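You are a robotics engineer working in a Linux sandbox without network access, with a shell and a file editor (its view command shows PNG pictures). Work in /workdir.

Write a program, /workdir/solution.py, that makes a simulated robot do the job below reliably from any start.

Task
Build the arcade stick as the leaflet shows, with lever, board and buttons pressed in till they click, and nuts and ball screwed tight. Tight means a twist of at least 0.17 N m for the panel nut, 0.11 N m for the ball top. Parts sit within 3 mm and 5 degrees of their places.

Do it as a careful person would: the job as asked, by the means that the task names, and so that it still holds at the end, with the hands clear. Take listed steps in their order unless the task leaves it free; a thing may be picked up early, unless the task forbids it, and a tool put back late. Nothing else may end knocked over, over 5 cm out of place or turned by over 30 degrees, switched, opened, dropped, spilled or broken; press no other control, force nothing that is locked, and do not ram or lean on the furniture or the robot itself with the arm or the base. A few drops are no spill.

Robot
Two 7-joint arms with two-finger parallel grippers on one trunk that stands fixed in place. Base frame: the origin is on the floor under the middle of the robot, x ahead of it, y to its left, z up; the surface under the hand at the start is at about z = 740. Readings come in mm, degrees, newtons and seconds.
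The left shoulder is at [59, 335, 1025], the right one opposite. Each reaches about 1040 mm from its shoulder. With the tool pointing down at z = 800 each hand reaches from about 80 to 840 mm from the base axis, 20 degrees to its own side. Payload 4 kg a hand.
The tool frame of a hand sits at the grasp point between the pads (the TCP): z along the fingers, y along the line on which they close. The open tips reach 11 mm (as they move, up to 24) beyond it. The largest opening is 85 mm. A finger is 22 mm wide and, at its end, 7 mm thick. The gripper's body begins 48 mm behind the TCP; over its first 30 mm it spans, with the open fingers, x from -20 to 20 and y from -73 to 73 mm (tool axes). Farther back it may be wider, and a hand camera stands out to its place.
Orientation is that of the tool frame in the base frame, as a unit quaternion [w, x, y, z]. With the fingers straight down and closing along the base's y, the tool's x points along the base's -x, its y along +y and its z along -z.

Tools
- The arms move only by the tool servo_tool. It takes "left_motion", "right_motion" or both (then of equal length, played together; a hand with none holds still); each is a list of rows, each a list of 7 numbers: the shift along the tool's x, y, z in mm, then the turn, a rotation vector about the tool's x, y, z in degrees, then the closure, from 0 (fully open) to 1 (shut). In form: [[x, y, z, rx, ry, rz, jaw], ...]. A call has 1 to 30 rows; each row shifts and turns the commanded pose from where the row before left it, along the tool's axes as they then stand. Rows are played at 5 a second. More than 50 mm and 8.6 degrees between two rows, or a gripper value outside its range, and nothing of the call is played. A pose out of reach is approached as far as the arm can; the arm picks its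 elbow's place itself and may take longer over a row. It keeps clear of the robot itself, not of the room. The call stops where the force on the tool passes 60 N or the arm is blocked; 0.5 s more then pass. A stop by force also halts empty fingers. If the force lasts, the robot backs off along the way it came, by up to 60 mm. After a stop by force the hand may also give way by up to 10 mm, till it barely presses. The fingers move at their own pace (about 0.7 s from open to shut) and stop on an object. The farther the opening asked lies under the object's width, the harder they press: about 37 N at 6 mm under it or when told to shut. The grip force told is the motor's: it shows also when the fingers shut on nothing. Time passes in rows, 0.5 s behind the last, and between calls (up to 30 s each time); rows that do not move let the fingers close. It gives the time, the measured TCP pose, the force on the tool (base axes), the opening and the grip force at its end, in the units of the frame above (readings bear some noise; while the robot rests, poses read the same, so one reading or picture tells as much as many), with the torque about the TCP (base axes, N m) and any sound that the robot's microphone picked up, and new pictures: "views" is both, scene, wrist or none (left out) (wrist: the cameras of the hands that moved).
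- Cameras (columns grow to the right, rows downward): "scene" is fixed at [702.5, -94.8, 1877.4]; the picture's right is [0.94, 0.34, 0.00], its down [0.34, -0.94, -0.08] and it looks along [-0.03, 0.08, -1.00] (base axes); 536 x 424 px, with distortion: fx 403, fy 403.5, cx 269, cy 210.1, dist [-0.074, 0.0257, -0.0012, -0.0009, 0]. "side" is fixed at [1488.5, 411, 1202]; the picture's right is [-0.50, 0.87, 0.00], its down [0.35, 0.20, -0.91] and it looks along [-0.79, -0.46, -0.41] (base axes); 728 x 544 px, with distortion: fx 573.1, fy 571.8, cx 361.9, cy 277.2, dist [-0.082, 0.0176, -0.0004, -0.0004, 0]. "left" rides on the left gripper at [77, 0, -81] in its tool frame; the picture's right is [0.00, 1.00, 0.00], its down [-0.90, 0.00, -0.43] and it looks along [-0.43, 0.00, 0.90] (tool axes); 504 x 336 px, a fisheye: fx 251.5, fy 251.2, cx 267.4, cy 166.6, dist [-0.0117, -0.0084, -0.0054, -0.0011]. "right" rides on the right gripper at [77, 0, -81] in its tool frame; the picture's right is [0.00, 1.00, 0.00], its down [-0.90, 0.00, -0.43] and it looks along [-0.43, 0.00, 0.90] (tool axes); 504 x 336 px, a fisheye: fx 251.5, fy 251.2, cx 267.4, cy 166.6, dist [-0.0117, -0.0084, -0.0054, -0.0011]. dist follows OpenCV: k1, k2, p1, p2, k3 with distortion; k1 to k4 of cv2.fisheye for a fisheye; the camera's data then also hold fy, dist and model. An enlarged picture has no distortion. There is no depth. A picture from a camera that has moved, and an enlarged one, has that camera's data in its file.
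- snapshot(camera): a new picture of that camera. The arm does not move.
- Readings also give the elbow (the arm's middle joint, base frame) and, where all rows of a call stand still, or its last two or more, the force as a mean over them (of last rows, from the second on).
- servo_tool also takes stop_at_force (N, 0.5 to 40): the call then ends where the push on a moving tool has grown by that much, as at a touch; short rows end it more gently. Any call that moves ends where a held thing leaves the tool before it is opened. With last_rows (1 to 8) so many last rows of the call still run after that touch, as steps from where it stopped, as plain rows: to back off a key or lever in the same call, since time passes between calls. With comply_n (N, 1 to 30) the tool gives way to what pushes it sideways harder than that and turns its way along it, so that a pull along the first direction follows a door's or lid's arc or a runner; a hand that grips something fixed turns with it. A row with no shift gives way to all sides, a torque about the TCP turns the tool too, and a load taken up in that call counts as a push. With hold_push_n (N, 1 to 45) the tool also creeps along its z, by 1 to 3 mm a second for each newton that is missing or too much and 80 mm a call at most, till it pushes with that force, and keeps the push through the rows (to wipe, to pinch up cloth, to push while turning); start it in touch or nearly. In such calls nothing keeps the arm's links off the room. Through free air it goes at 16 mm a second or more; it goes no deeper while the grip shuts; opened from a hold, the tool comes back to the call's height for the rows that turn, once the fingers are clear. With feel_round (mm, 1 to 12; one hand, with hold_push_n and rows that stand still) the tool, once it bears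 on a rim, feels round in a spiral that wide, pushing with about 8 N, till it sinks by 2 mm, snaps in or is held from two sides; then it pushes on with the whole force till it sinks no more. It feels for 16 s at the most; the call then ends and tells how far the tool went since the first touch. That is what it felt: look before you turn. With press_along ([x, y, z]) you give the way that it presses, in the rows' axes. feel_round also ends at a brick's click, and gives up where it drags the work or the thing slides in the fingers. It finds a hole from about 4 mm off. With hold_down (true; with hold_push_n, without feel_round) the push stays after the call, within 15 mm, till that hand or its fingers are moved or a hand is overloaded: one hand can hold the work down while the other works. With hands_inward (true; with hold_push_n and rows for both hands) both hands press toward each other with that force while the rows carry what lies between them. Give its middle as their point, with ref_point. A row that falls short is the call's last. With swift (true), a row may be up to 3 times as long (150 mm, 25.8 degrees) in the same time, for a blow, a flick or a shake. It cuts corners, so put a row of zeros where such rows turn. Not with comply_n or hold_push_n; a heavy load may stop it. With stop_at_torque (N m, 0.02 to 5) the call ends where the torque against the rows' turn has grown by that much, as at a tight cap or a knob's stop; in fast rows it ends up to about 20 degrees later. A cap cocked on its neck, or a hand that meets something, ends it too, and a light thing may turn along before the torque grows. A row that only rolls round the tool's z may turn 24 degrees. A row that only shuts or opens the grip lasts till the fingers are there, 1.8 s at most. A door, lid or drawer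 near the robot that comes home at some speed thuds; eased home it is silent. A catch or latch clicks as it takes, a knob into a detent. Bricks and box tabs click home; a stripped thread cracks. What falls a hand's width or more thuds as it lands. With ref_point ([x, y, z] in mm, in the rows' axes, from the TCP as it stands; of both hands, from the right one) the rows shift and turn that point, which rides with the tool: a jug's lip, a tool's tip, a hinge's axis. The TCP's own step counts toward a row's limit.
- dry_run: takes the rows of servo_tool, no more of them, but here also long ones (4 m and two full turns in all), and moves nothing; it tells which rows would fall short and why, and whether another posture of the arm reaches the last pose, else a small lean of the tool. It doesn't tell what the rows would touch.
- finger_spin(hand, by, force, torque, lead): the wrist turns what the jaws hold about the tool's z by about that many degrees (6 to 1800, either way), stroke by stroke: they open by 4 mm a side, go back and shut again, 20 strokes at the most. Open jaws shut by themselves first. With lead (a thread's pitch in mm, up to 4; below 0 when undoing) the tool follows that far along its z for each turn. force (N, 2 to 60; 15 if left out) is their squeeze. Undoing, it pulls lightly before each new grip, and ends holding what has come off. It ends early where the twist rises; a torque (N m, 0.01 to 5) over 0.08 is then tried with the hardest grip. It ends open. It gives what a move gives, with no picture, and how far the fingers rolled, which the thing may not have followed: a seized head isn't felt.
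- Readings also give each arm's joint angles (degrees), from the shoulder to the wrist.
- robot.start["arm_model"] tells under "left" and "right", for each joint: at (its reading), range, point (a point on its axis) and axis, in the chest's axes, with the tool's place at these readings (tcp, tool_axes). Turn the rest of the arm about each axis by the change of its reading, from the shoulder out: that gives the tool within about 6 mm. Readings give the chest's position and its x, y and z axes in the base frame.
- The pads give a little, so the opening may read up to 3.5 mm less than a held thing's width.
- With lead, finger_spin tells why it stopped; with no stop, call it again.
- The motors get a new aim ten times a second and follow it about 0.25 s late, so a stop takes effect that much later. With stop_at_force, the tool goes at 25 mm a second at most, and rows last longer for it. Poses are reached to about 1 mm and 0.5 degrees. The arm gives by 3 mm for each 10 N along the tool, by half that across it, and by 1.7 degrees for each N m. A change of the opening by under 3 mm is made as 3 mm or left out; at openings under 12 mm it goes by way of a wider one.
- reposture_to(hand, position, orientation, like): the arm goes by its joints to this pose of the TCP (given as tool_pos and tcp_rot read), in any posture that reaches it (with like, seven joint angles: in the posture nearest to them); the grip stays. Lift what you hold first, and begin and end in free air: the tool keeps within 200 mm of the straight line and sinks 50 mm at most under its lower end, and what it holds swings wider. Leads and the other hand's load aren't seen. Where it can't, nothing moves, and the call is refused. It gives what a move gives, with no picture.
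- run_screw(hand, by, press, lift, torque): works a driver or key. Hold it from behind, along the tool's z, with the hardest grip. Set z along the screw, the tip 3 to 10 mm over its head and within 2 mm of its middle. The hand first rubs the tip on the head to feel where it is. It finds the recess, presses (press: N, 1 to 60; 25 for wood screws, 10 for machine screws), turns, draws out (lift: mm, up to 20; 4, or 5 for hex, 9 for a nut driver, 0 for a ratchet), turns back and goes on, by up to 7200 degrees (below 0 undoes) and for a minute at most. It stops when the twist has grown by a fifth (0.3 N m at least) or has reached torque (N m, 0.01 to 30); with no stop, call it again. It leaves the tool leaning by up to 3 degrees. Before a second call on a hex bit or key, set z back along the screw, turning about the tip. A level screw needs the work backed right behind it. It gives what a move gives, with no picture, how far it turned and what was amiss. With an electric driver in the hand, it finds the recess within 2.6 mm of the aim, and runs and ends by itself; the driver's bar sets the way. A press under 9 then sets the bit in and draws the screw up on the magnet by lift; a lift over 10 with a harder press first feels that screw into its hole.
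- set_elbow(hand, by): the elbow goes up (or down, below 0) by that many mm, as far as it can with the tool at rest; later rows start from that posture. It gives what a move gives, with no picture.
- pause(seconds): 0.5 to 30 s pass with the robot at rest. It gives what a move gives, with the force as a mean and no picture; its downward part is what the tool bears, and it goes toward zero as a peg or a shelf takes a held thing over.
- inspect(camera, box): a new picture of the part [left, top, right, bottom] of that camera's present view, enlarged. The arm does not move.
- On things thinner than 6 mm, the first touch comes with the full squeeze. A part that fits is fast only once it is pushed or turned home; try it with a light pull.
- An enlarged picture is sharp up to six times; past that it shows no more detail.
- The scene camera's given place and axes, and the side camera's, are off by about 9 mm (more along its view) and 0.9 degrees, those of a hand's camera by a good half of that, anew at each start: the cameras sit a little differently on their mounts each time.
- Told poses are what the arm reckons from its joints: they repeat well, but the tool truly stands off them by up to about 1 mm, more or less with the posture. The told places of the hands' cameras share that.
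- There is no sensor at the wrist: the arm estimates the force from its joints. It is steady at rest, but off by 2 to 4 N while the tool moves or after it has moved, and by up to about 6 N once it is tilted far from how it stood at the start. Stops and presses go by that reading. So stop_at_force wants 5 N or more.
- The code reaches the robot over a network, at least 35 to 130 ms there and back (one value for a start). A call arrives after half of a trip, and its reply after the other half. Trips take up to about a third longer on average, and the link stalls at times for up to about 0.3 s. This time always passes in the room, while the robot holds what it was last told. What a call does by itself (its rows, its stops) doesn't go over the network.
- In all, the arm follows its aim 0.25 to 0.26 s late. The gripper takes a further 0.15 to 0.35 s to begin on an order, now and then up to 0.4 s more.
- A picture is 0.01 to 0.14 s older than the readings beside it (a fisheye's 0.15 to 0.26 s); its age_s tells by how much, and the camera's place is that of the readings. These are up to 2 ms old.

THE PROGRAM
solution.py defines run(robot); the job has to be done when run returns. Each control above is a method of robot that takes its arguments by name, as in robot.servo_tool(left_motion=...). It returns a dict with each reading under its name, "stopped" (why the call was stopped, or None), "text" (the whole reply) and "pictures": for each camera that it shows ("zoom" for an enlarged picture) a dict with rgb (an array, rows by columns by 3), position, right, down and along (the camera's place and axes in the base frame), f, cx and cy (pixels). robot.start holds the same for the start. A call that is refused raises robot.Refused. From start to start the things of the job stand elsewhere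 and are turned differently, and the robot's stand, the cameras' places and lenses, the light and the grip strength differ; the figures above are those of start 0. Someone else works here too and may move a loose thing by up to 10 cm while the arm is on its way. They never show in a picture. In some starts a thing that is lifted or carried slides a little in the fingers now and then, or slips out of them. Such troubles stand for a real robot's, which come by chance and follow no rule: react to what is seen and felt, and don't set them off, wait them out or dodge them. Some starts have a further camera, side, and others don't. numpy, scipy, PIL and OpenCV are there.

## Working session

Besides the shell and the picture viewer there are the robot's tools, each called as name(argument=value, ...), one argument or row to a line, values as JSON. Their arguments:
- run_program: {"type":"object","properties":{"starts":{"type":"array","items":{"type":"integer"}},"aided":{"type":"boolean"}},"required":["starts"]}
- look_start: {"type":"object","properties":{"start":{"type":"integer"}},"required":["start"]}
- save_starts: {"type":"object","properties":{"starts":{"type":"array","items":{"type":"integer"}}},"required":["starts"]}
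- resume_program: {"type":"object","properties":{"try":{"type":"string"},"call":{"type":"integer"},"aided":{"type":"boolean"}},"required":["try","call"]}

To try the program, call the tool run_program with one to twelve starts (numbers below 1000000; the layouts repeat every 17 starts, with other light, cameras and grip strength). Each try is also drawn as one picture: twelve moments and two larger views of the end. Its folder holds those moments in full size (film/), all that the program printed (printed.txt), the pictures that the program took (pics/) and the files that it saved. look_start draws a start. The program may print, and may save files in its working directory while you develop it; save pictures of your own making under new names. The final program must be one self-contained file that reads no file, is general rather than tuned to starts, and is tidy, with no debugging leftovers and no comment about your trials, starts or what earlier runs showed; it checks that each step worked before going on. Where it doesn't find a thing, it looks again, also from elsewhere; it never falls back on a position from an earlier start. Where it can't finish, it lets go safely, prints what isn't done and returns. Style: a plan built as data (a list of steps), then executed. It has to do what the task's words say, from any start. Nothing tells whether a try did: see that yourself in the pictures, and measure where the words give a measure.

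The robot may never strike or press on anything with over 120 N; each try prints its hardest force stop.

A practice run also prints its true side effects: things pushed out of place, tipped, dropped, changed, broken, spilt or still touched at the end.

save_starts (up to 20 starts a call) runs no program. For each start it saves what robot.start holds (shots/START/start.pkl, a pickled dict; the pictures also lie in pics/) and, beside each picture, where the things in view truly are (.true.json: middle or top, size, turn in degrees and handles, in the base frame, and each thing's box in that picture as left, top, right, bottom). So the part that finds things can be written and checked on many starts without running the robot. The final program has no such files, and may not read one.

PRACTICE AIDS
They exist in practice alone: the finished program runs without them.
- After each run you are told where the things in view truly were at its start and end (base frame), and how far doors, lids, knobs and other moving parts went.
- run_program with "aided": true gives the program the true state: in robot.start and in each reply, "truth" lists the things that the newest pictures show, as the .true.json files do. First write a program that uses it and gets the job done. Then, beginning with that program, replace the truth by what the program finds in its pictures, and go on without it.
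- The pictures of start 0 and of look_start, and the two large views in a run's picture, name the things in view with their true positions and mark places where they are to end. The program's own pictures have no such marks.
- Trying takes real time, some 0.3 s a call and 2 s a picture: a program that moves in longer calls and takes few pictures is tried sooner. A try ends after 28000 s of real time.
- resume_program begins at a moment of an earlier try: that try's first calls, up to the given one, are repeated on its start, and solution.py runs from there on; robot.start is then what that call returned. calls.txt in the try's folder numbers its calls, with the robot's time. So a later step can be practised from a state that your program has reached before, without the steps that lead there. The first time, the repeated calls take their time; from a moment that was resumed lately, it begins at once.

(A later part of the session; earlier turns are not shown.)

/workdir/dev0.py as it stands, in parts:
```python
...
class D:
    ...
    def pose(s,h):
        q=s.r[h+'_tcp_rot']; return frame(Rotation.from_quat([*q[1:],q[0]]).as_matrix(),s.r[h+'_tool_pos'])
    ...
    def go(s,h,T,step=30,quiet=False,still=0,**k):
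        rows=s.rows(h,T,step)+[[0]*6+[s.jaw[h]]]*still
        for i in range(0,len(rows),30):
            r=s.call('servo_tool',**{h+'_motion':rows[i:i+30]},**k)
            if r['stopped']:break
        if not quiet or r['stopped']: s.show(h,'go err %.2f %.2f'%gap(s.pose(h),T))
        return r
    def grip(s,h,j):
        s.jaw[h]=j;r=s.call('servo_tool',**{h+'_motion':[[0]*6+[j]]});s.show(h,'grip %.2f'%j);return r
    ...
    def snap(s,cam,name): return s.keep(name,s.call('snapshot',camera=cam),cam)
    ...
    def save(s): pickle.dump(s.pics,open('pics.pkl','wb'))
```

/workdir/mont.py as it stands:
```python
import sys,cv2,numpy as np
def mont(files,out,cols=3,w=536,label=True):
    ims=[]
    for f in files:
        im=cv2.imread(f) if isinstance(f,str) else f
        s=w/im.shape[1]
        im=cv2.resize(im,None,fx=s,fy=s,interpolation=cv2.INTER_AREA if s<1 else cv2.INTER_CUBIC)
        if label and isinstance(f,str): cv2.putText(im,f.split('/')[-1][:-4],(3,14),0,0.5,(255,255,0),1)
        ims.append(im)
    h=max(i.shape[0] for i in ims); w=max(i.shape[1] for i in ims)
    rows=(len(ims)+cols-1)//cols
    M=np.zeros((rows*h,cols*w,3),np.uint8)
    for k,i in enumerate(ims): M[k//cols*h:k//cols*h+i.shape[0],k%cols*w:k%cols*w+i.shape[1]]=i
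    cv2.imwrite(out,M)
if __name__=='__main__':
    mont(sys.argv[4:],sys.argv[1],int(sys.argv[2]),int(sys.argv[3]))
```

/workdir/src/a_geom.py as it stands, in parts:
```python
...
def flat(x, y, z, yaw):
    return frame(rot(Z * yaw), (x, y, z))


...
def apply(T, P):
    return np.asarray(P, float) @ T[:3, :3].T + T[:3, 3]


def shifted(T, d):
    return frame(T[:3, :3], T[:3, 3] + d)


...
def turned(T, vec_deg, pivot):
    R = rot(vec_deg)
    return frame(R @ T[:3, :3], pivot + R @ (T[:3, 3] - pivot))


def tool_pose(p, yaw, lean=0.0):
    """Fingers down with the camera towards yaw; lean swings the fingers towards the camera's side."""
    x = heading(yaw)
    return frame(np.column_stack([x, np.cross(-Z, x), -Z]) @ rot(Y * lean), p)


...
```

View /workdir/start0/pics/000_scene.png

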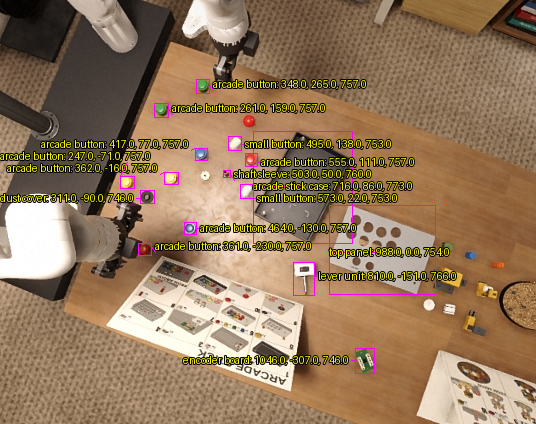

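View /workdir/start0/pics/000_side.png

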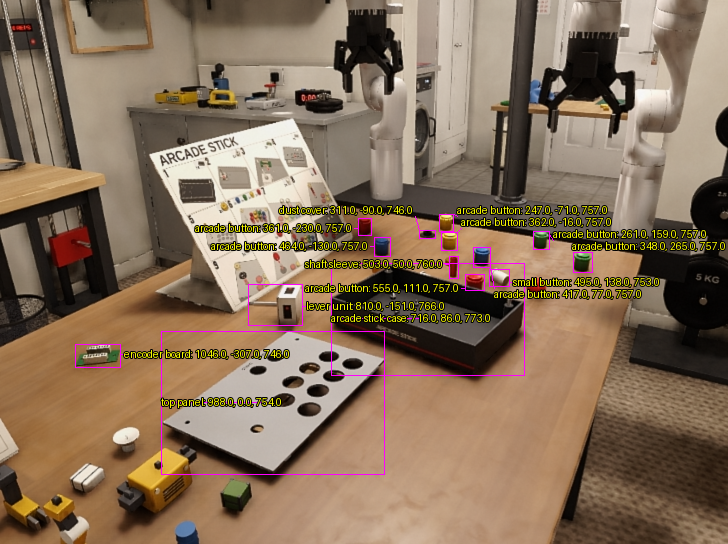

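```bash
cd /workdir && python3 - <<'E'
import json,glob,pickle
E=pickle.load(open('tmp/easels.pkl','rb'))
print(type(E))
for s in range(17):
    f=glob.glob(f'shots/{s}/pics/*scene*.true.json')[0]
    t=json.load(open(f))
    if s==0: print(json.dumps(t)[:900])
E
head -30 all.txt; ls runs/003_start11 runs/003_start11/pics runs/002_start11; cat tmp/reach.py
```

```text
<class 'dict'>
{"time_s": 0.0, "things": [{"name": "arcade stick case", "centre": [716.0, 86.0, 773.0], "size": [260.0, 170.0, 66.0], "yaw": 82.0, "tilt": 0, "foot_top_z": [740.0, 806.0], "box": [253, 131, 352, 243]}, {"name": "top panel", "centre": [988.0, 0.0, 754.0], "size": [260.0, 170.0, 4.0], "yaw": -180.0, "tilt": 0, "foot_top_z": [752.0, 756.0], "box": [329, 205, 435, 294]}, {"name": "shaft sleeve", "centre": [503.0, 50.0, 760.0], "size": [14.0, 14.0, 41.0], "yaw": -108.0, "tilt": 0, "foot_top_z": [740.0, 781.0], "box": [223, 170, 230, 177]}, {"name": "dust cover", "centre": [311.0, -90.0, 746.0], "size": [38.0, 38.0, 12.0], "yaw": 42.0, "tilt": 0, "foot_top_z": [740.0, 751.0], "box": [140, 190, 154, 203]}, {"name": "lever unit", "centre": [810.0, -151.0, 766.0], "size": [52.0, 52.0, 88.0], "yaw": 115.0, "tilt": 90, "foot_top_z": [740.0, 792.0], "box": [293, 262, 314, 295]}, {"name": "encoder b
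== 0 ['scene', 'right', 'left', 'side'] [481.1, 251.8, 1040.5] [421.1, -184.6, 1079.1] [-0.0, -0.0, 1024.7] [ 702.5  -94.8 1877.4] (424, 536, 3) (336, 504, 3) fisheye
   arcade button [247.0, -71.0, 757.0] [34.0, 34.0, 34.0] -68.0 0 [740.0, 774.0] 
   arcade button [261.0, 159.0, 757.0] [34.0, 34.0, 34.0] -170.0 0 [740.0, 774.0] 
   arcade button [348.0, 265.0, 757.0] [34.0, 34.0, 34.0] -119.0 0 [740.0, 774.0] 
   arcade button [361.0, -230.0, 757.0] [34.0, 34.0, 34.0] 89.0 0 [740.0, 774.0] 
   arcade button [362.0, -16.0, 757.0] [34.0, 34.0, 34.0] 12.0 0 [740.0, 774.0] 
   arcade button [417.0, 77.0, 757.0] [34.0, 34.0, 34.0] -134.0 0 [740.0, 774.0] 
   arcade button [464.0, -130.0, 757.0] [34.0, 34.0, 34.0] -101.0 0 [740.0, 774.0] 
   arcade button [555.0, 111.0, 757.0] [34.0, 34.0, 34.0] 160.0 0 [740.0, 774.0] 
   arcade stick case [716.0, 86.0, 773.0] [260.0, 170.0, 66.0] 82.0 0 [740.0, 806.0] 
   dust cover [311.0, -90.0, 746.0] [38.0, 38.0, 12.0] 42.0 0 [740.0, 751.0] 
   encoder board [1046.0, -307.0, 746.0] [60.0, 34.0, 13.0] 132.0 0 [740.0, 753.0] 
   lever unit [810.0, -151.0, 766.0] [52.0, 52.0, 88.0] 115.0 90 [740.0, 792.0] 
   shaft sleeve [503.0, 50.0, 760.0] [14.0, 14.0, 41.0] -108.0 0 [740.0, 781.0] 
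   small button [495.0, 138.0, 753.0] [28.0, 28.0, 34.0] 71.0 85 [738.0, 768.0] 
   small button [573.0, 22.0, 753.0] [28.0, 28.0, 34.0] 77.0 85 [738.0, 768.0] 
   top panel [988.0, 0.0, 754.0] [260.0, 170.0, 4.0] -180.0 0 [752.0, 756.0] 
== 1 ['scene', 'right', 'left', 'side'] [509.3, 303.5, 1007.5] [434.4, -151.1, 1080.8] [0.0, -0.0, 1024.7] [ 653.7  -26.5 1881.6] (424, 536, 3) (336, 504, 3) fisheye
   arcade button [239.0, -41.0, 757.0] [34.0, 34.0, 34.0] 171.0 0 [740.0, 774.0] 
   arcade button [307.0, 28.0, 757.0] [34.0, 34.0, 34.0] 31.0 0 [740.0, 774.0] 
   arcade button [376.0, 255.0, 757.0] [34.0, 34.0, 34.0] 67.0 0 [740.0, 774.0] 
   arcade button [385.0, 138.0, 757.0] [34.0, 34.0, 34.0] 80.0 0 [740.0, 774.0] 
   arcade button [443.0, -62.0, 757.0] [34.0, 34.0, 34.0] 68.0 0 [740.0, 774.0] 
   arcade button [444.0, 313.0, 757.0] [34.0, 34.0, 34.0] 88.0 0 [740.0, 774.0] 
   arcade button [466.0, 82.0, 757.0] [34.0, 34.0, 34.0] -145.0 0 [740.0, 774.0] 
   arcade button [613.0, -85.0, 757.0] [34.0, 34.0, 34.0] 97.0 0 [740.0, 774.0] 
   arcade stick case [670.0, 95.0, 773.0] [260.0, 170.0, 66.0] 180.0 0 [740.0, 806.0] 
   dust cover [567.0, 303.0, 746.0] [38.0, 38.0, 12.0] -116.0 0 [740.0, 751.0] 
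   encoder board [754.0, -62.0, 746.0] [60.0, 34.0, 13.0] 43.0 0 [740.0, 753.0] 
   lever unit [965.0, -228.0, 766.0] [52.0, 52.0, 88.0] -14.0 90 [740.0, 792.0] 
runs/002_start11:
all.png
calls.txt
film
film.png
pics
printed.txt
q00.png
q01.png
q10.png
q11.png
solution.py

runs/003_start11:
calls.txt
film
film.png
pics
printed.txt
scene_board.png
scene_case.png
scene_cover.png
scene_lever.png
scene_nut.png
scene_panel.png
scene_sleeve.png
scene_small.png
side_board.png
side_case.png
side_cover.png
side_lever.png
side_nut.png
side_panel.png
side_sleeve.png
side_small.png
solution.py

runs/003_start11/pics:
000_left.json
000_left.png
000_right.json
000_right.png
000_scene.json
000_scene.png
000_side.json
000_side.png
001_zoom.json
001_zoom.png
002_zoom.json
002_zoom.png
003_zoom.json
003_zoom.png
004_zoom.json
004_zoom.png
005_zoom.json
005_zoom.png
006_zoom.json
006_zoom.png
007_zoom.json
007_zoom.png
008_zoom.json
008_zoom.png
009_zoom.json
009_zoom.png
010_zoom.json
010_zoom.png
011_zoom.json
011_zoom.png
012_zoom.json
012_zoom.png
013_zoom.json
013_zoom.png
014_zoom.json
014_zoom.png
015_zoom.json
015_zoom.png
016_zoom.json
016_zoom.png
exec(open('src/a_geom.py').read());exec(open('src/b_kin.py').read())
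import pickle,json,glob,time
E=pickle.load(open('tmp/easels.pkl','rb'))
def spheres(K,Q):
    T,p,a=K.chain(Q); S=[];Rr=[]
    def seg(A,B,r,n):
        for s in np.linspace(0,1,n): S.append(A+(B-A)*s);Rr.append(r)
    seg(p[:,1],p[:,3],46,14); seg(p[:,3]-a[:,3]*22,p[:,3]+a[:,3]*22,50,2); seg(p[:,3],p[:,5],42,11); seg(p[:,5]-a[:,5]*18,p[:,5]+a[:,5]*18,42,2)
    seg(p[:,5],T[:,:3,3]-110*T[:,:3,2],42,8)
    for q,r in [((77,0,-81),28),((55,0,-100),28),((0,55,-55),22),((0,-55,-55),22),((0,0,-65),22),((0,50,-20),12),((0,-50,-20),12)]:
        S.append(T[:,:3,3]+T[:,:3,:3]@np.array(q,float));Rr.append(r)
    return np.stack(S,1),np.array(Rr)
def easel_d(P,e):
    L=apply(inverse(flat(e[0],e[1],741,e[2])),P); t=np.radians(29.7)
    v=L@np.array([0,-np.sin(t),np.cos(t)]); n=L@np.array([0,np.cos(t),np.sin(t)])
    d1=np.sqrt(np.maximum(abs(L[...,0])-210,0)**2+np.maximum(np.maximum(v-305,-v),0)**2+n**2)
    d2=np.sqrt(np.maximum(abs(L[...,0])-200,0)**2+np.maximum(np.maximum(n,-L[...,1]-190),0)**2+np.maximum(L[...,2]-200,0)**2)
    return np.minimum(d1,d2)
rng=np.random.default_rng(0)
for s in range(17):
    d=pickle.load(open(f'shots/{s}/start.pkl','rb'))
    th={t['name']:t for f in glob.glob(f'shots/{s}/pics/*.true.json') for t in json.load(open(f))['things']}
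    for nm,z in (('lever unit',772),('encoder board',750)):
        c=np.array(th[nm]['centre']);c[2]=z
        line=f'{s} {nm[:5]} {c} yaw {th[nm]["yaw"]}'
        for h in ('right','left'):
            K=Kinematics(d['arm_model'][h],frame(p=d['chest position']))
            az0=bearing(c-K.points[1])
            G=[];info=[]
            for lean in range(10,76,5):
                for da in range(-50,51,10):
                    for k in range(12):
                        G.append(backed(tool_pose(c,az0+da,lean),12));info.append((lean,da))
            G=np.array(G);n=len(G)
            seeds=np.zeros((n,7));seeds[:]=[-az0 if h=='left' else az0,70,0,50,0,30,160]
            sw=rng.uniform(-120,120,n);seeds[:,2]=sw;seeds[:,4]=rng.uniform(-120,120,n);seeds[:,6]=rng.uniform(-170,170,n)
            Q,ok=K.solve(G,seeds,50,2)
            if not ok.any(): line+=f' | {h} none';continue
            S,r=spheres(K,Q[ok]);info=np.array(info)[ok]
            ce=(easel_d(S,E[s])-r).min(1);ct=(S[...,2]-740-r).min(1)
            cl=np.minimum(ce,ct+15)
            b=np.argmax(np.minimum(cl,40)-info[:,0]*.2)
            line+=f' | {h} minlean {info[:,0].min()} best {info[b]} easel {ce[b]:.0f} table {ct[b]:.0f}'
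        print(line,flush=True)
```

```bash
cd /workdir && python3 - <<'E'
exec(open('devlib.py').read())
E=pickle.load(open('tmp/easels.pkl','rb'))
sh={'left':np.array([59,335]),'right':np.array([59,-335])}
for s in range(17):
    th={t['name']:t for f in glob.glob(f'shots/{s}/pics/*.true.json') for t in json.load(open(f))['things']}
    c=th['arcade stick case'];T=flat(*c['centre'][:2],740,c['yaw'])
    pts={'lev':(-82,-24),'brd':(-70,42),'s1':(-115,58),'s2':(115,58),'b1':(97,-51),'b2':(97,-11),'r':(-20,-57),'w':(58,56)}
    o=f"{s:2d} case {c['centre'][:2]} {c['yaw']:.0f} pan {th['top panel']['centre'][:2]} {th['top panel']['yaw']:.0f} lev {th['lever unit']['centre'][:2]} {th['lever unit']['yaw']:.0f} brd {th['encoder board']['centre'][:2]} {th['encoder board']['yaw']:.0f} E {np.round(E[s])} |"
    for k,p in pts.items():
        P=apply(T,[*p,0])[:2];dl=np.linalg.norm(P-sh['left']);dr=np.linalg.norm(P-sh['right'])
        o+=f" {k} {min(dl,dr):.0f}{'L' if dl<dr else 'R'}"
    print(o)
E
cat runs/007_start11/calls.txt | head -20; tail -20 runs/007_start11/printed.txt
```

```text
 0 case [716.0, 86.0] 82 pan [988.0, 0.0] -180 lev [810.0, -151.0] 115 brd [1046.0, -307.0] 132 E [ 639. -226.    1.] | lev 748L brd 682L s1 663R s2 629L b1 739L b2 699L r 763L w 637L
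 1 case [670.0, 95.0] 180 pan [964.0, 155.0] -163 lev [965.0, -228.0] -14 brd [754.0, -62.0] 43 E [ 639. -151.    3.] | lev 726L brd 737L s1 785L s2 579L b1 548L b2 563L r 657L w 627L
 2 case [706.0, 298.0] 80 pan [989.0, 201.0] 177 lev [919.0, -91.0] 108 brd [967.0, 6.0] 20 E [599. -53.   7.] | lev 668L brd 602L s1 587L s2 616L b1 716L b2 677L r 703L w 603L
 3 case [628.0, -26.0] 101 pan [964.0, 34.0] 160 lev [901.0, -247.0] -49 brd [1009.0, -222.0] 85 E [ 588. -208.    6.] | lev 651R brd 589R s1 565R s2 554L b1 653L b2 620L r 697R w 593L
 4 case [708.0, 150.0] -87 pan [982.0, 183.0] -173 lev [947.0, -170.0] -63 brd [963.0, 10.0] 147 E [ 655. -121.   -0.] | lev 629L brd 696L s1 704L s2 772L b1 667L b2 702L r 614L w 748L
 5 case [670.0, -5.0] 180 pan [977.0, 36.0] -179 lev [975.0, -155.0] -25 brd [849.0, -128.0] -126 E [ 723. -240.   -4.] | lev 762L brd 739R s1 775R s2 566R b1 590L b2 610L r 692L w 617R
 6 case [634.0, -5.0] -3 pan [962.0, 34.0] -172 lev [850.0, -121.0] 168 brd [1010.0, -129.0] -170 E [ 590. -201.   -2.] | lev 582R brd 587L s1 539L s2 750L b1 723R b2 741R r 616R w 698L
 7 case [686.0, 71.0] 0 pan [974.0, 102.0] 177 lev [995.0, -142.0] -3 brd [824.0, -82.0] -150 E [ 654. -191.    1.] | lev 616L brd 600L s1 552L s2 770L b1 790L b2 774L r 687L w 716L
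 8 case [727.0, 159.0] 91 pan [978.0, 135.0] -171 lev [952.0, -101.0] 109 brd [774.0, -42.0] 169 E [ 642. -147.   -5.] | lev 740L brd 674L s1 678L s2 611L b1 722L b2 682L r 751L w 622L
 9 case [638.0, 102.0] 179 pan [961.0, 135.0] 163 lev [1002.0, -206.0] -41 brd [894.0, -123.0] 158 E [634. -94.   3.] | lev 694L brd 705L s1 752L s2 546L b1 515L b2 530L r 625L w 594L
10 case [679.0, 5.0] -176 pan [973.0, 8.0] -173 lev [863.0, -154.0] 27 brd [1013.0, -212.0] 164 E [ 712. -211.    0.] | lev 762L brd 756R s1 794R s2 578R b1 593L b2 616L r 692L w 632R
11 case [708.0, 97.0] -77 pan [1013.0, 147.0] -152 lev [1028.0, -59.0] -163 brd [890.0, -39.0] 87 E [ 733. -170.   -7.] | lev 629L brd 693L s1 689L s2 804R b1 701R b2 740L r 633L w 770L
12 case [680.0, -85.0] -173 pan [992.0, -83.0] 179 lev [1002.0, -364.0] 142 brd [777.0, -255.0] -118 E [ 717. -311.   -4.] | lev 755R brd 729R s1 770R s2 544R b1 594R b2 580R r 705R w 600R
13 case [681.0, 6.0] 176 pan [989.0, 51.0] -173 lev [967.0, -178.0] 62 brd [818.0, -142.0] 2 E [ 656. -221.   -7.] | lev 771L brd 749R s1 783R s2 581R b1 594L b2 611L r 701L w 630R
14 case [670.0, 58.0] 177 pan [981.0, 22.0] -166 lev [1060.0, -278.0] 134 brd [985.0, -148.0] -60 E [ 640. -185.   -5.] | lev 740L brd 751L s1 794R s2 593L b1 562L b2 577L r 671L w 641L
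15 case [670.0, 95.0] 180 pan [981.0, 162.0] 170 lev [866.0, -32.0] 37 brd [1004.0, 19.0] 9 E [ 713. -143.   -5.] | lev 726L brd 737L s1 785L s2 579L b1 548L b2 563L r 657L w 627L
16 case [648.0, -48.0] 178 pan [974.0, -136.0] -173 lev [970.0, -353.0] 69 brd [543.0, -188.0] 104 E [ 694. -277.    4.] | lev 739R brd 701R s1 737R s2 526R b1 593L b2 577R r 693L w 578R
1 1.4 s servo_tool
2 7.2 s servo_tool
3 13.1 s servo_tool
4 18.1 s servo_tool
5 18.2 s snapshot
6 21.8 s servo_tool
7 21.9 s snapshot
8 25.4 s servo_tool
9 25.5 s snapshot
10 29.1 s servo_tool
11 29.2 s snapshot
12 30.0 s servo_tool
13 30.8 s servo_tool
14 35.4 s servo_tool
15 37.0 s servo_tool
16 37.1 s inspect
17 38.3 s servo_tool
18 40.4 s servo_tool
19 41.6 s servo_tool
20 41.7 s inspect
go err 1.02 0.34 t 13.1 [450.1, 120.2, 919.0] [0.002, 1.0, -0.002, -0.001] F [-0.3, 0.7, -0.4] w 85.3 0.0 [34.4, 25.6, 9.2, 98.6, -5.0, 56.2, -23.1]  
grip 0.00 t 30.0 [450.0, 119.6, 918.9] [0.0, 0.383, 0.924, 0.0] F [-1.9, 0.3, 0.7] w 85.3 0.1 [58.2, 30.2, 44.8, 99.4, -24.1, 60.4, -140.2]  
UNREACHABLE
UNREACHABLE
UNREACHABLE
UNREACHABLE
UNREACHABLE
UNREACHABLE
UNREACHABLE
UNREACHABLE
UNREACHABLE
go err 0.65 0.15 t 146.1 [438.0, -189.2, 934.7] [-0.001, 0.342, 0.94, -0.001] F [-0.8, -0.4, -0.9] w 85.3 0.1 [47.8, 53.0, -17.4, 45.2, 13.7, 83.3, 159.9]  
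go err 2.28 0.11 t 153.8 [302.2, 400.6, 1000.0] [0.001, 1.0, 0.0, 0.0] F [-0.9, 1.1, -0.9] w 85.3 0.1 [17.3, -6.0, 30.9, 120.5, 3.3, 64.8, 12.1]  
go err 0.58 0.28 t 156.6 [300.3, -200.4, 1099.7] [0.002, 1.0, -0.001, -0.001] F [0.6, -0.4, 0.4] w 85.3 0.2 [-72.8, -27.6, -62.7, 100.1, -24.1, 93.1, 11.6]  
go err 1.17 0.36 t 159.6 [601.1, -49.9, 1050.4] [0.001, 1.0, 0.0, -0.003] F [-0.2, 0.0, -0.1] w 85.3 0.0 [-137.6, -54.2, -109.3, 36.3, -53.6, 108.6, -6.4]  
go err 2.68 0.65 t 162.8 [841.4, -37.2, 831.4] [-0.022, 0.972, 0.081, 0.218] F [-0.4, -0.4, -0.3] w 85.3 0.2 [-147.3, -77.3, -111.7, 29.1, -67.2, 65.8, 4.2]  
go err 0.54 0.48 t 164.7 [849.7, 19.6, 840.2] [-0.075, 0.916, 0.207, 0.335] F [0.5, 0.8, 1.4] w 85.3 0.0 [-140.7, -72.6, -123.1, 49.5, -79.4, 43.9, 39.4]  
go err 0.90 0.15 t 166.7 [939.4, -59.4, 850.3] [-0.036, 0.903, 0.079, 0.42] F [1.4, 0.5, 0.6] w 85.3 0.0 [-146.3, -78.8, -117.0, 41.3, -79.7, 33.6, 23.1]  
go err 1.29 0.17 t 168.4 [930.7, 9.4, 850.9] [-0.072, 0.893, 0.157, 0.416] F [1.7, 0.4, 1.0] w 85.3 0.0 [-146.5, -79.3, -119.8, 35.9, -82.0, 35.6, 30.1]  
go err 1.45 0.19 t 170.3 [849.4, 80.2, 858.7] [-0.083, 0.901, 0.2, 0.375] F [1.9, 0.4, 0.4] w 85.3 0.0 [-136.4, -73.6, -121.8, 47.1, -79.5, 38.8, 33.7]  
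```

View /workdir/tmp/leaf.png

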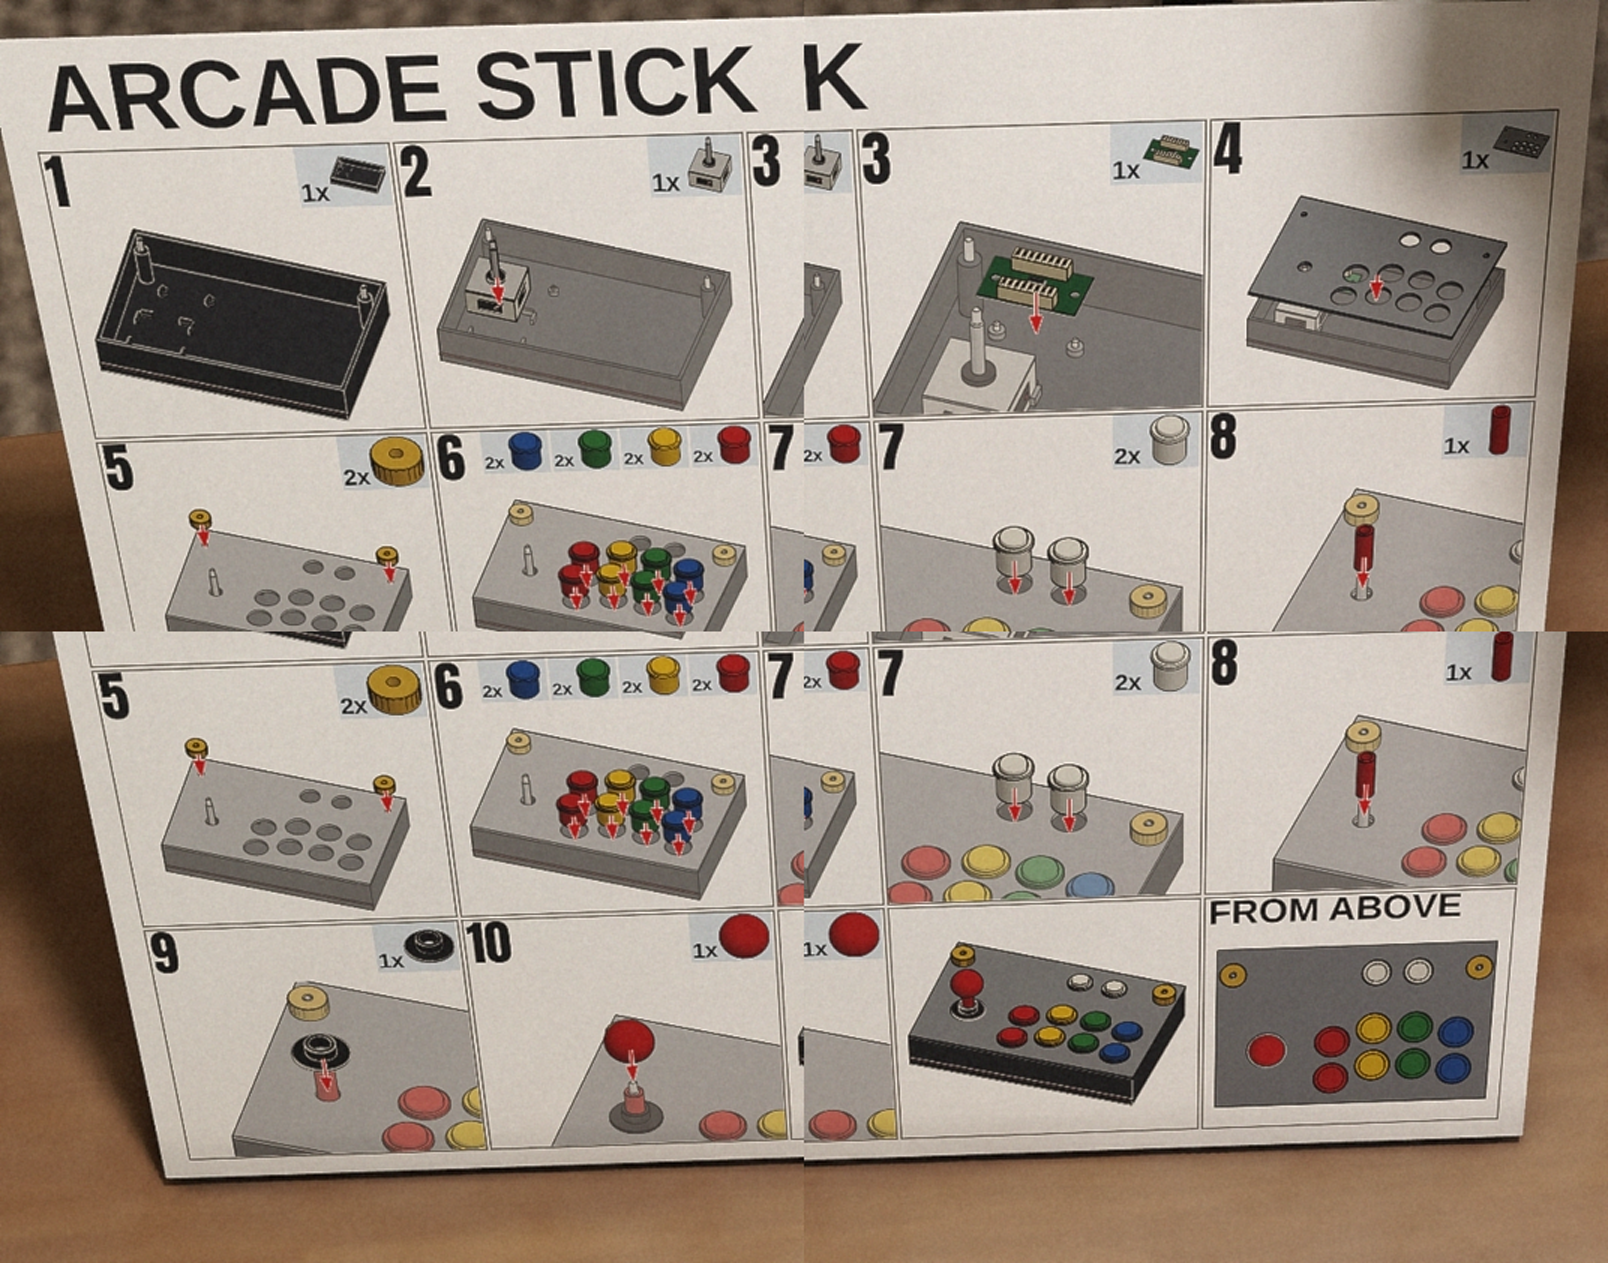

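```bash
cd /workdir && grep -A17 "^== 6 " all.txt; grep -A17 "^== 13 " all.txt; cat > solution.py <<'E'
exec(open('/workdir/dev0.py').read())
def run(robot):
    d=D(robot);h='right';q=True
    d.go('right',shifted(d.pose('right'),Z*(1100-d.pose('right')[2,3])))
    d.go('right',tool_pose([330,-600,1100],0))
    h='left'
    C=flat(681,6,740,176)
    P=apply(C,[128.5,0,52+8])
    d.grip(h,.6)
    T=tool_pose(P,176+90)
    d.go(h,shifted(T,Z*100));d.go(h,T,still=2);d.snap(h,'a');d.grip(h,1)
    for i in range(4):
        T=shifted(T,-X*25);d.go(h,T,step=5,still=3)
    d.snap(h,'b')
    for i in range(3):
        T=turned(T,Z*10,T[:3,3]);d.go(h,T,step=5,still=3)
    for i in range(4):
        T=shifted(T,Z*5);d.go(h,T,step=5,still=3)
    d.snap('side','c') if 'side' in robot.start['pictures'] else 0
    d.go(h,shifted(T,-Z*20),step=5,still=3)
    d.grip(h,.6);d.go(h,shifted(T,Z*150))
    d.save()
E
```

```text
== 6 ['scene', 'right', 'left', 'side'] [476.3, 261.5, 1073.7] [428.0, -167.2, 1090.5] [0.1, -0.1, 1024.6] [ 898.9  398.  1817.7] (424, 536, 3) (336, 504, 3) fisheye
   arcade button [249.0, 60.0, 757.0] [34.0, 34.0, 34.0] 139.0 0 [740.0, 774.0] 
   arcade button [269.0, -32.0, 757.0] [34.0, 34.0, 34.0] -45.0 0 [740.0, 774.0] 
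   arcade button [333.0, 215.0, 757.0] [34.0, 34.0, 34.0] 8.0 0 [740.0, 774.0] 
   arcade button [418.0, -79.0, 757.0] [34.0, 34.0, 34.0] -79.0 0 [740.0, 774.0] 
   arcade button [423.0, 116.0, 757.0] [34.0, 34.0, 34.0] 76.0 0 [740.0, 774.0] 
   arcade button [424.0, 301.0, 757.0] [34.0, 34.0, 34.0] -150.0 0 [740.0, 774.0] 
   arcade button [516.0, 167.0, 757.0] [34.0, 34.0, 34.0] -61.0 0 [740.0, 774.0] 
   arcade button [685.0, 200.0, 757.0] [34.0, 34.0, 34.0] 148.0 0 [740.0, 774.0] 
   arcade stick case [634.0, -5.0, 773.0] [260.0, 170.0, 66.0] -3.0 0 [740.0, 806.0] 
   dust cover [344.0, 22.0, 746.0] [38.0, 38.0, 12.0] -8.0 0 [740.0, 751.0] 
   encoder board [1010.0, -129.0, 746.0] [60.0, 34.0, 13.0] -170.0 0 [740.0, 753.0] 
   lever unit [850.0, -121.0, 766.0] [52.0, 52.0, 88.0] 168.0 90 [740.0, 792.0] 
   shaft sleeve [441.0, -7.0, 760.0] [14.0, 14.0, 41.0] -4.0 0 [740.0, 781.0] 
   small button [453.0, 52.0, 753.0] [28.0, 28.0, 34.0] 154.0 85 [738.0, 768.0] 
   small button [484.0, 230.0, 753.0] [28.0, 28.0, 34.0] 79.0 85 [738.0, 768.0] 
   top panel [962.0, 34.0, 754.0] [260.0, 170.0, 4.0] -172.0 0 [752.0, 756.0] 
== 7 ['scene', 'right', 'left', 'side'] [462.9, 284.1, 1040.8] [506.0, -199.0, 1055.4] [0.0, 0.1, 1025.0] [ 864.   303.2 1852.9] (424, 536, 3) (336, 504, 3) fisheye
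== 13 ['scene', 'right', 'left', 'side'] [428.3, 166.4, 1063.2] [494.3, -226.3, 1028.3] [0.1, 0.0, 1024.9] [ 777.5   40.8 1877.8] (424, 536, 3) (336, 504, 3) fisheye
   arcade button [262.0, -79.0, 757.0] [34.0, 34.0, 34.0] -81.0 0 [740.0, 774.0] 
   arcade button [373.0, 66.0, 757.0] [34.0, 34.0, 34.0] -77.0 0 [740.0, 774.0] 
   arcade button [403.0, -8.0, 757.0] [34.0, 34.0, 34.0] 69.0 0 [740.0, 774.0] 
   arcade button [423.0, -86.0, 757.0] [34.0, 34.0, 34.0] -159.0 0 [740.0, 774.0] 
   arcade button [437.0, 53.0, 757.0] [34.0, 34.0, 34.0] 98.0 0 [740.0, 774.0] 
   arcade button [489.0, -12.0, 757.0] [34.0, 34.0, 34.0] -121.0 0 [740.0, 774.0] 
   arcade button [572.0, 155.0, 757.0] [34.0, 34.0, 34.0] -51.0 0 [740.0, 774.0] 
   arcade button [575.0, -132.0, 757.0] [34.0, 34.0, 34.0] -6.0 0 [740.0, 774.0] 
   arcade stick case [681.0, 6.0, 773.0] [260.0, 170.0, 66.0] 176.0 0 [740.0, 806.0] 
   dust cover [368.0, 241.0, 746.0] [38.0, 38.0, 12.0] 71.0 0 [740.0, 751.0] 
   encoder board [818.0, -142.0, 746.0] [60.0, 34.0, 13.0] 2.0 0 [740.0, 753.0] 
   lever unit [967.0, -178.0, 766.0] [52.0, 52.0, 88.0] 62.0 90 [740.0, 792.0] 
   shaft sleeve [487.0, -156.0, 760.0] [14.0, 14.0, 41.0] -82.0 0 [740.0, 781.0] 
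   small button [316.0, -145.0, 753.0] [28.0, 28.0, 34.0] -102.0 85 [738.0, 768.0] 
   small button [731.0, -144.0, 753.0] [28.0, 28.0, 34.0] -46.0 85 [738.0, 768.0] 
   top panel [989.0, 51.0, 754.0] [260.0, 170.0, 4.0] -173.0 0 [752.0, 756.0] 
== 14 ['scene', 'right', 'left', 'side'] [496.9, 219.4, 1020.8] [471.4, -270.3, 1077.6] [-0.1, -0.1, 1024.9] [1000.9  271.1 1820.3] (424, 536, 3) (336, 504, 3) fisheye
```

look_start(
  start=13,
)

```text
t: 0.0
left_tool_pos: [428.3, 166.4, 1063.2]
left_tcp_rot: [0.0, 0.001, 1.0, 0.0]
left_ft_force: [0.0, -0.1, 0.1]
left_torque: [0.0, -0.01, 0.0]
left_width: 85.3
left_grip_force: 0.1
left_joint angles: [-5.1, 16.9, -38.9, 87.3, 10.6, 79.6, 145.6]
left_elbow: [177.0, 347.0, 1429.1]
right_tool_pos: [494.3, -226.3, 1028.3]
right_tcp_rot: [0.0, 0.001, 1.0, 0.0]
right_ft_force: [0.2, 0.2, 0.0]
right_torque: [-0.03, 0.04, 0.0]
right_width: 85.3
right_grip_force: 0.0
right_joint angles: [-24.9, 33.4, -65.1, 83.9, 30.3, 81.8, 139.3]
right_elbow: [260.9, -434.0, 1379.1]
chest position: [0.1, 0.0, 1024.9]
chest axes: [[1.0, -0.0004, 0.0], [0.0004, 1.0, 0.0], [0.0, 0.0, 1.0]]
pictures: runs/008_start13/pics/000_scene.png, runs/008_start13/pics/000_right.png, runs/008_start13/pics/000_left.png, runs/008_start13/pics/000_side.png
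```

View /workdir/runs/008_start13/pics/000_scene.png

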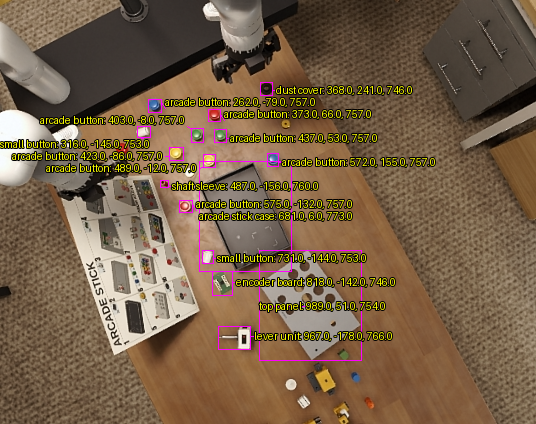

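```bash
cd /workdir && cat > solution.py <<'E'
exec(open('/workdir/dev0.py').read())
def run(robot):
    d=D(robot);h='right';q=True
    d.go('right',shifted(d.pose('right'),Z*(1100-d.pose('right')[2,3])))
    d.go('right',tool_pose([330,-600,1100],0))
    h='left'
    C=flat(681,6,740,176)
    P=apply(C,[0,-83.5,52+3])
    d.grip(h,.6)
    T=tool_pose(P,-4)
    d.go(h,shifted(T,Z*100));d.go(h,T,still=2);d.snap(h,'a');d.grip(h,1)
    for i in range(4):
        T=shifted(T,Y*25+X*8);d.go(h,T,step=5,still=3)
    d.snap(h,'b')
    for i in range(4):
        T=shifted(turned(T,Z*10,T[:3,3]),Y*25);d.go(h,T,step=5,still=3)
    for i in range(4):
        T=shifted(T,Z*5);d.go(h,T,step=5,still=3)
    d.snap('side','c') if 'side' in robot.start['pictures'] else 0
    d.go(h,shifted(T,-Z*20),step=5,still=3)
    d.grip(h,.6);d.go(h,shifted(T,Z*150))
    d.save()
E
```

```text
(no output)
```

run_program(
  starts=[13],
)

```text
start 13: the program ran to its end; ended at 49 s after 24 calls; force stops 0; side effects: none; picture: runs/009_start13/film.png
truly, at the start (base frame, mm): arcade stick case middle [681.0, 6.0, 773.0], turned 176.0 degrees; top panel middle [989.0, 51.0, 754.0], turned -173.0 degrees; shaft sleeve middle [487.0, -156.0, 760.0], turned -82.0 degrees; dust cover middle [368.0, 241.0, 746.0], turned 71.0 degrees; lever unit middle [967.0, -178.0, 766.0], turned 62.0 degrees; encoder board middle [818.0, -142.0, 746.0], turned 2.0 degrees; arcade button middle [575.0, -132.0, 757.0], turned -6.0 degrees; arcade button middle [373.0, 66.0, 757.0], turned -77.0 degrees; arcade button middle [423.0, -86.0, 757.0], turned -159.0 degrees; arcade button middle [489.0, -12.0, 757.0], turned -121.0 degrees; arcade button middle [437.0, 53.0, 757.0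], turned 98.0 degrees; arcade button middle [403.0, -8.0, 757.0], turned 69.0 degrees; arcade button middle [572.0, 155.0, 757.0], turned -51.0 degrees; arcade button middle [262.0, -79.0, 757.0], turned -81.0 degrees; small button middle [731.0, -144.0, 753.0], turned -46.0 degrees; small button middle [316.0, -145.0, 753.0], turned -102.0 degrees
truly, at the end (base frame, mm): arcade stick case middle [767.0, 222.0, 773.0], turned -144.0 degrees; top panel middle [1017.0, 64.0, 754.0], turned 170.0 degrees; shaft sleeve middle [487.0, -156.0, 760.0], turned -82.0 degrees; dust cover middle [368.0, 241.0, 746.0], turned 71.0 degrees; lever unit middle [967.0, -178.0, 766.0], turned 62.0 degrees; encoder board middle [818.0, -142.0, 746.0], turned 2.0 degrees; arcade button middle [575.0, -132.0, 757.0], turned -6.0 degrees; arcade button middle [373.0, 66.0, 757.0], turned -77.0 degrees; arcade button middle [423.0, -86.0, 757.0], turned -159.0 degrees; arcade button middle [489.0, -12.0, 757.0], turned -121.0 degrees; arcade button middle [437.0, 53.0, 757.0], turned 98.0 degrees; arcade button middle [403.0, -8.0, 757.0], turned 69.0 degrees; arcade button middle [570.0, 195.0, 757.0], turned -34.0 degrees; arcade button middle [262.0, -79.0, 757.0], turned -81.0 degrees; small button middle [731.0, -144.0, 753.0], turned -46.0 degrees; small button middle [316.0, -145.0, 753.0], turned -102.0 degrees
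 0.0] F [0.5, 1.1, 1.7] w 34.3 0.1 [22.6, 63.4, 4.6, 46.9, -4.1, 69.9, -15.0]  
grip 1.00 t 17.8 [686.3, 88.6, 794.6] [-0.002, 0.999, -0.035, 0.0] F [-0.5, -2.9, 1.9] w 4.1 47.3 [22.6, 63.4, 4.6, 46.9, -4.2, 69.9, -15.1]  
go err 5.09 0.91 t 20.2 [692.5, 109.8, 794.5] [0.003, 0.999, -0.042, -0.002] F [-2.6, -7.1, 0.2] w 4.1 46.6 [20.3, 63.3, 4.0, 47.2, -4.3, 69.8, -12.2]  
go err 1.41 0.34 t 22.8 [702.1, 140.2, 794.2] [0.0, 0.999, -0.035, -0.003] F [-2.8, -6.3, -1.6] w 4.1 46.5 [17.7, 63.4, 4.2, 46.9, -4.1, 70.1, -10.4]  
go err 0.57 0.10 t 25.2 [711.0, 164.5, 794.5] [0.0, 0.999, -0.034, 0.0] F [-3.3, -6.5, -0.8] w 4.1 46.7 [15.6, 63.4, 4.2, 46.8, -4.0, 69.8, -8.5]  
go err 0.77 0.28 t 27.6 [718.2, 188.9, 794.8] [0.002, 0.999, -0.034, -0.001] F [-1.8, -6.9, -2.7] w 4.1 46.7 [13.2, 63.8, 4.0, 46.0, -4.0, 70.4, -6.3]  
go err 1.34 1.12 t 30.1 [717.5, 214.4, 794.8] [0.0, 0.999, 0.043, -0.003] F [-5.5, -6.0, -0.5] w 4.1 46.6 [11.8, 62.9, 5.6, 47.9, -5.4, 69.6, -12.2]  
go err 1.48 0.71 t 32.3 [717.4, 239.7, 794.9] [-0.002, 0.991, 0.135, 0.004] F [-5.0, -4.3, -0.1] w 4.8 47.8 [10.7, 61.7, 7.7, 50.8, -7.1, 67.4, -19.8]  
go err 0.66 0.21 t 34.5 [719.0, 264.9, 794.8] [-0.001, 0.974, 0.226, -0.001] F [-5.9, -5.1, 1.0] w 5.4 48.8 [9.1, 62.0, 9.6, 50.3, -9.1, 68.4, -27.2]  
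go err 1.14 0.20 t 36.7 [717.8, 288.8, 794.9] [0.001, 0.951, 0.308, -0.001] F [-4.8, -5.2, -0.7] w 6.1 49.2 [7.6, 61.5, 11.4, 51.6, -11.0, 67.9, -33.8]  
go err 5.01 0.40 t 38.3 [718.4, 292.0, 795.8] [-0.001, 0.95, 0.312, 0.001] F [-3.2, -3.4, -6.9] w 4.1 46.9 [7.6, 61.4, 11.7, 51.6, -10.9, 67.9, -34.3]  
go err 3.96 2.04 t 40.1 [720.0, 292.5, 807.0] [-0.006, 0.946, 0.325, 0.0] F [-2.1, -0.1, -11.2] w 4.8 47.7 [7.9, 61.2, 12.3, 50.0, -10.8, 70.0, -36.0]  
go err 3.64 0.85 t 41.7 [720.8, 288.7, 813.0] [0.004, 0.951, 0.311, 0.006] F [2.5, -0.2, -11.8] w 5.4 48.8 [7.7, 60.0, 11.5, 51.4, -10.9, 68.7, -34.3]  
go err 0.96 0.49 t 43.2 [719.1, 289.5, 815.9] [-0.002, 0.952, 0.306, 0.002] F [-0.6, 1.2, -10.8] w 5.4 49.5 [7.8, 60.0, 11.6, 50.7, -10.4, 69.9, -33.9]  
go err 1.89 0.98 t 45.6 [719.6, 289.6, 796.7] [0.008, 0.951, 0.309, -0.003] F [0.2, 0.1, -8.5] w 4.1 47.0 [7.0, 61.4, 10.9, 51.4, -11.4, 68.0, -33.4]  
grip 0.60 t 47.0 [719.9, 287.8, 796.9] [0.006, 0.951, 0.309, 0.001] F [0.4, -0.9, 0.8] w 34.0 0.0 [7.4, 61.3, 11.1, 51.6, -11.2, 67.6, -33.8]  
go err 1.27 0.28 t 48.8 [719.1, 290.5, 964.7] [-0.001, 0.951, 0.31, -0.002] F [-1.1, -0.8, 0.8] w 34.0 0.0 [6.4, 55.6, 12.0, 32.4, -9.8, 92.9, -36.1]
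```

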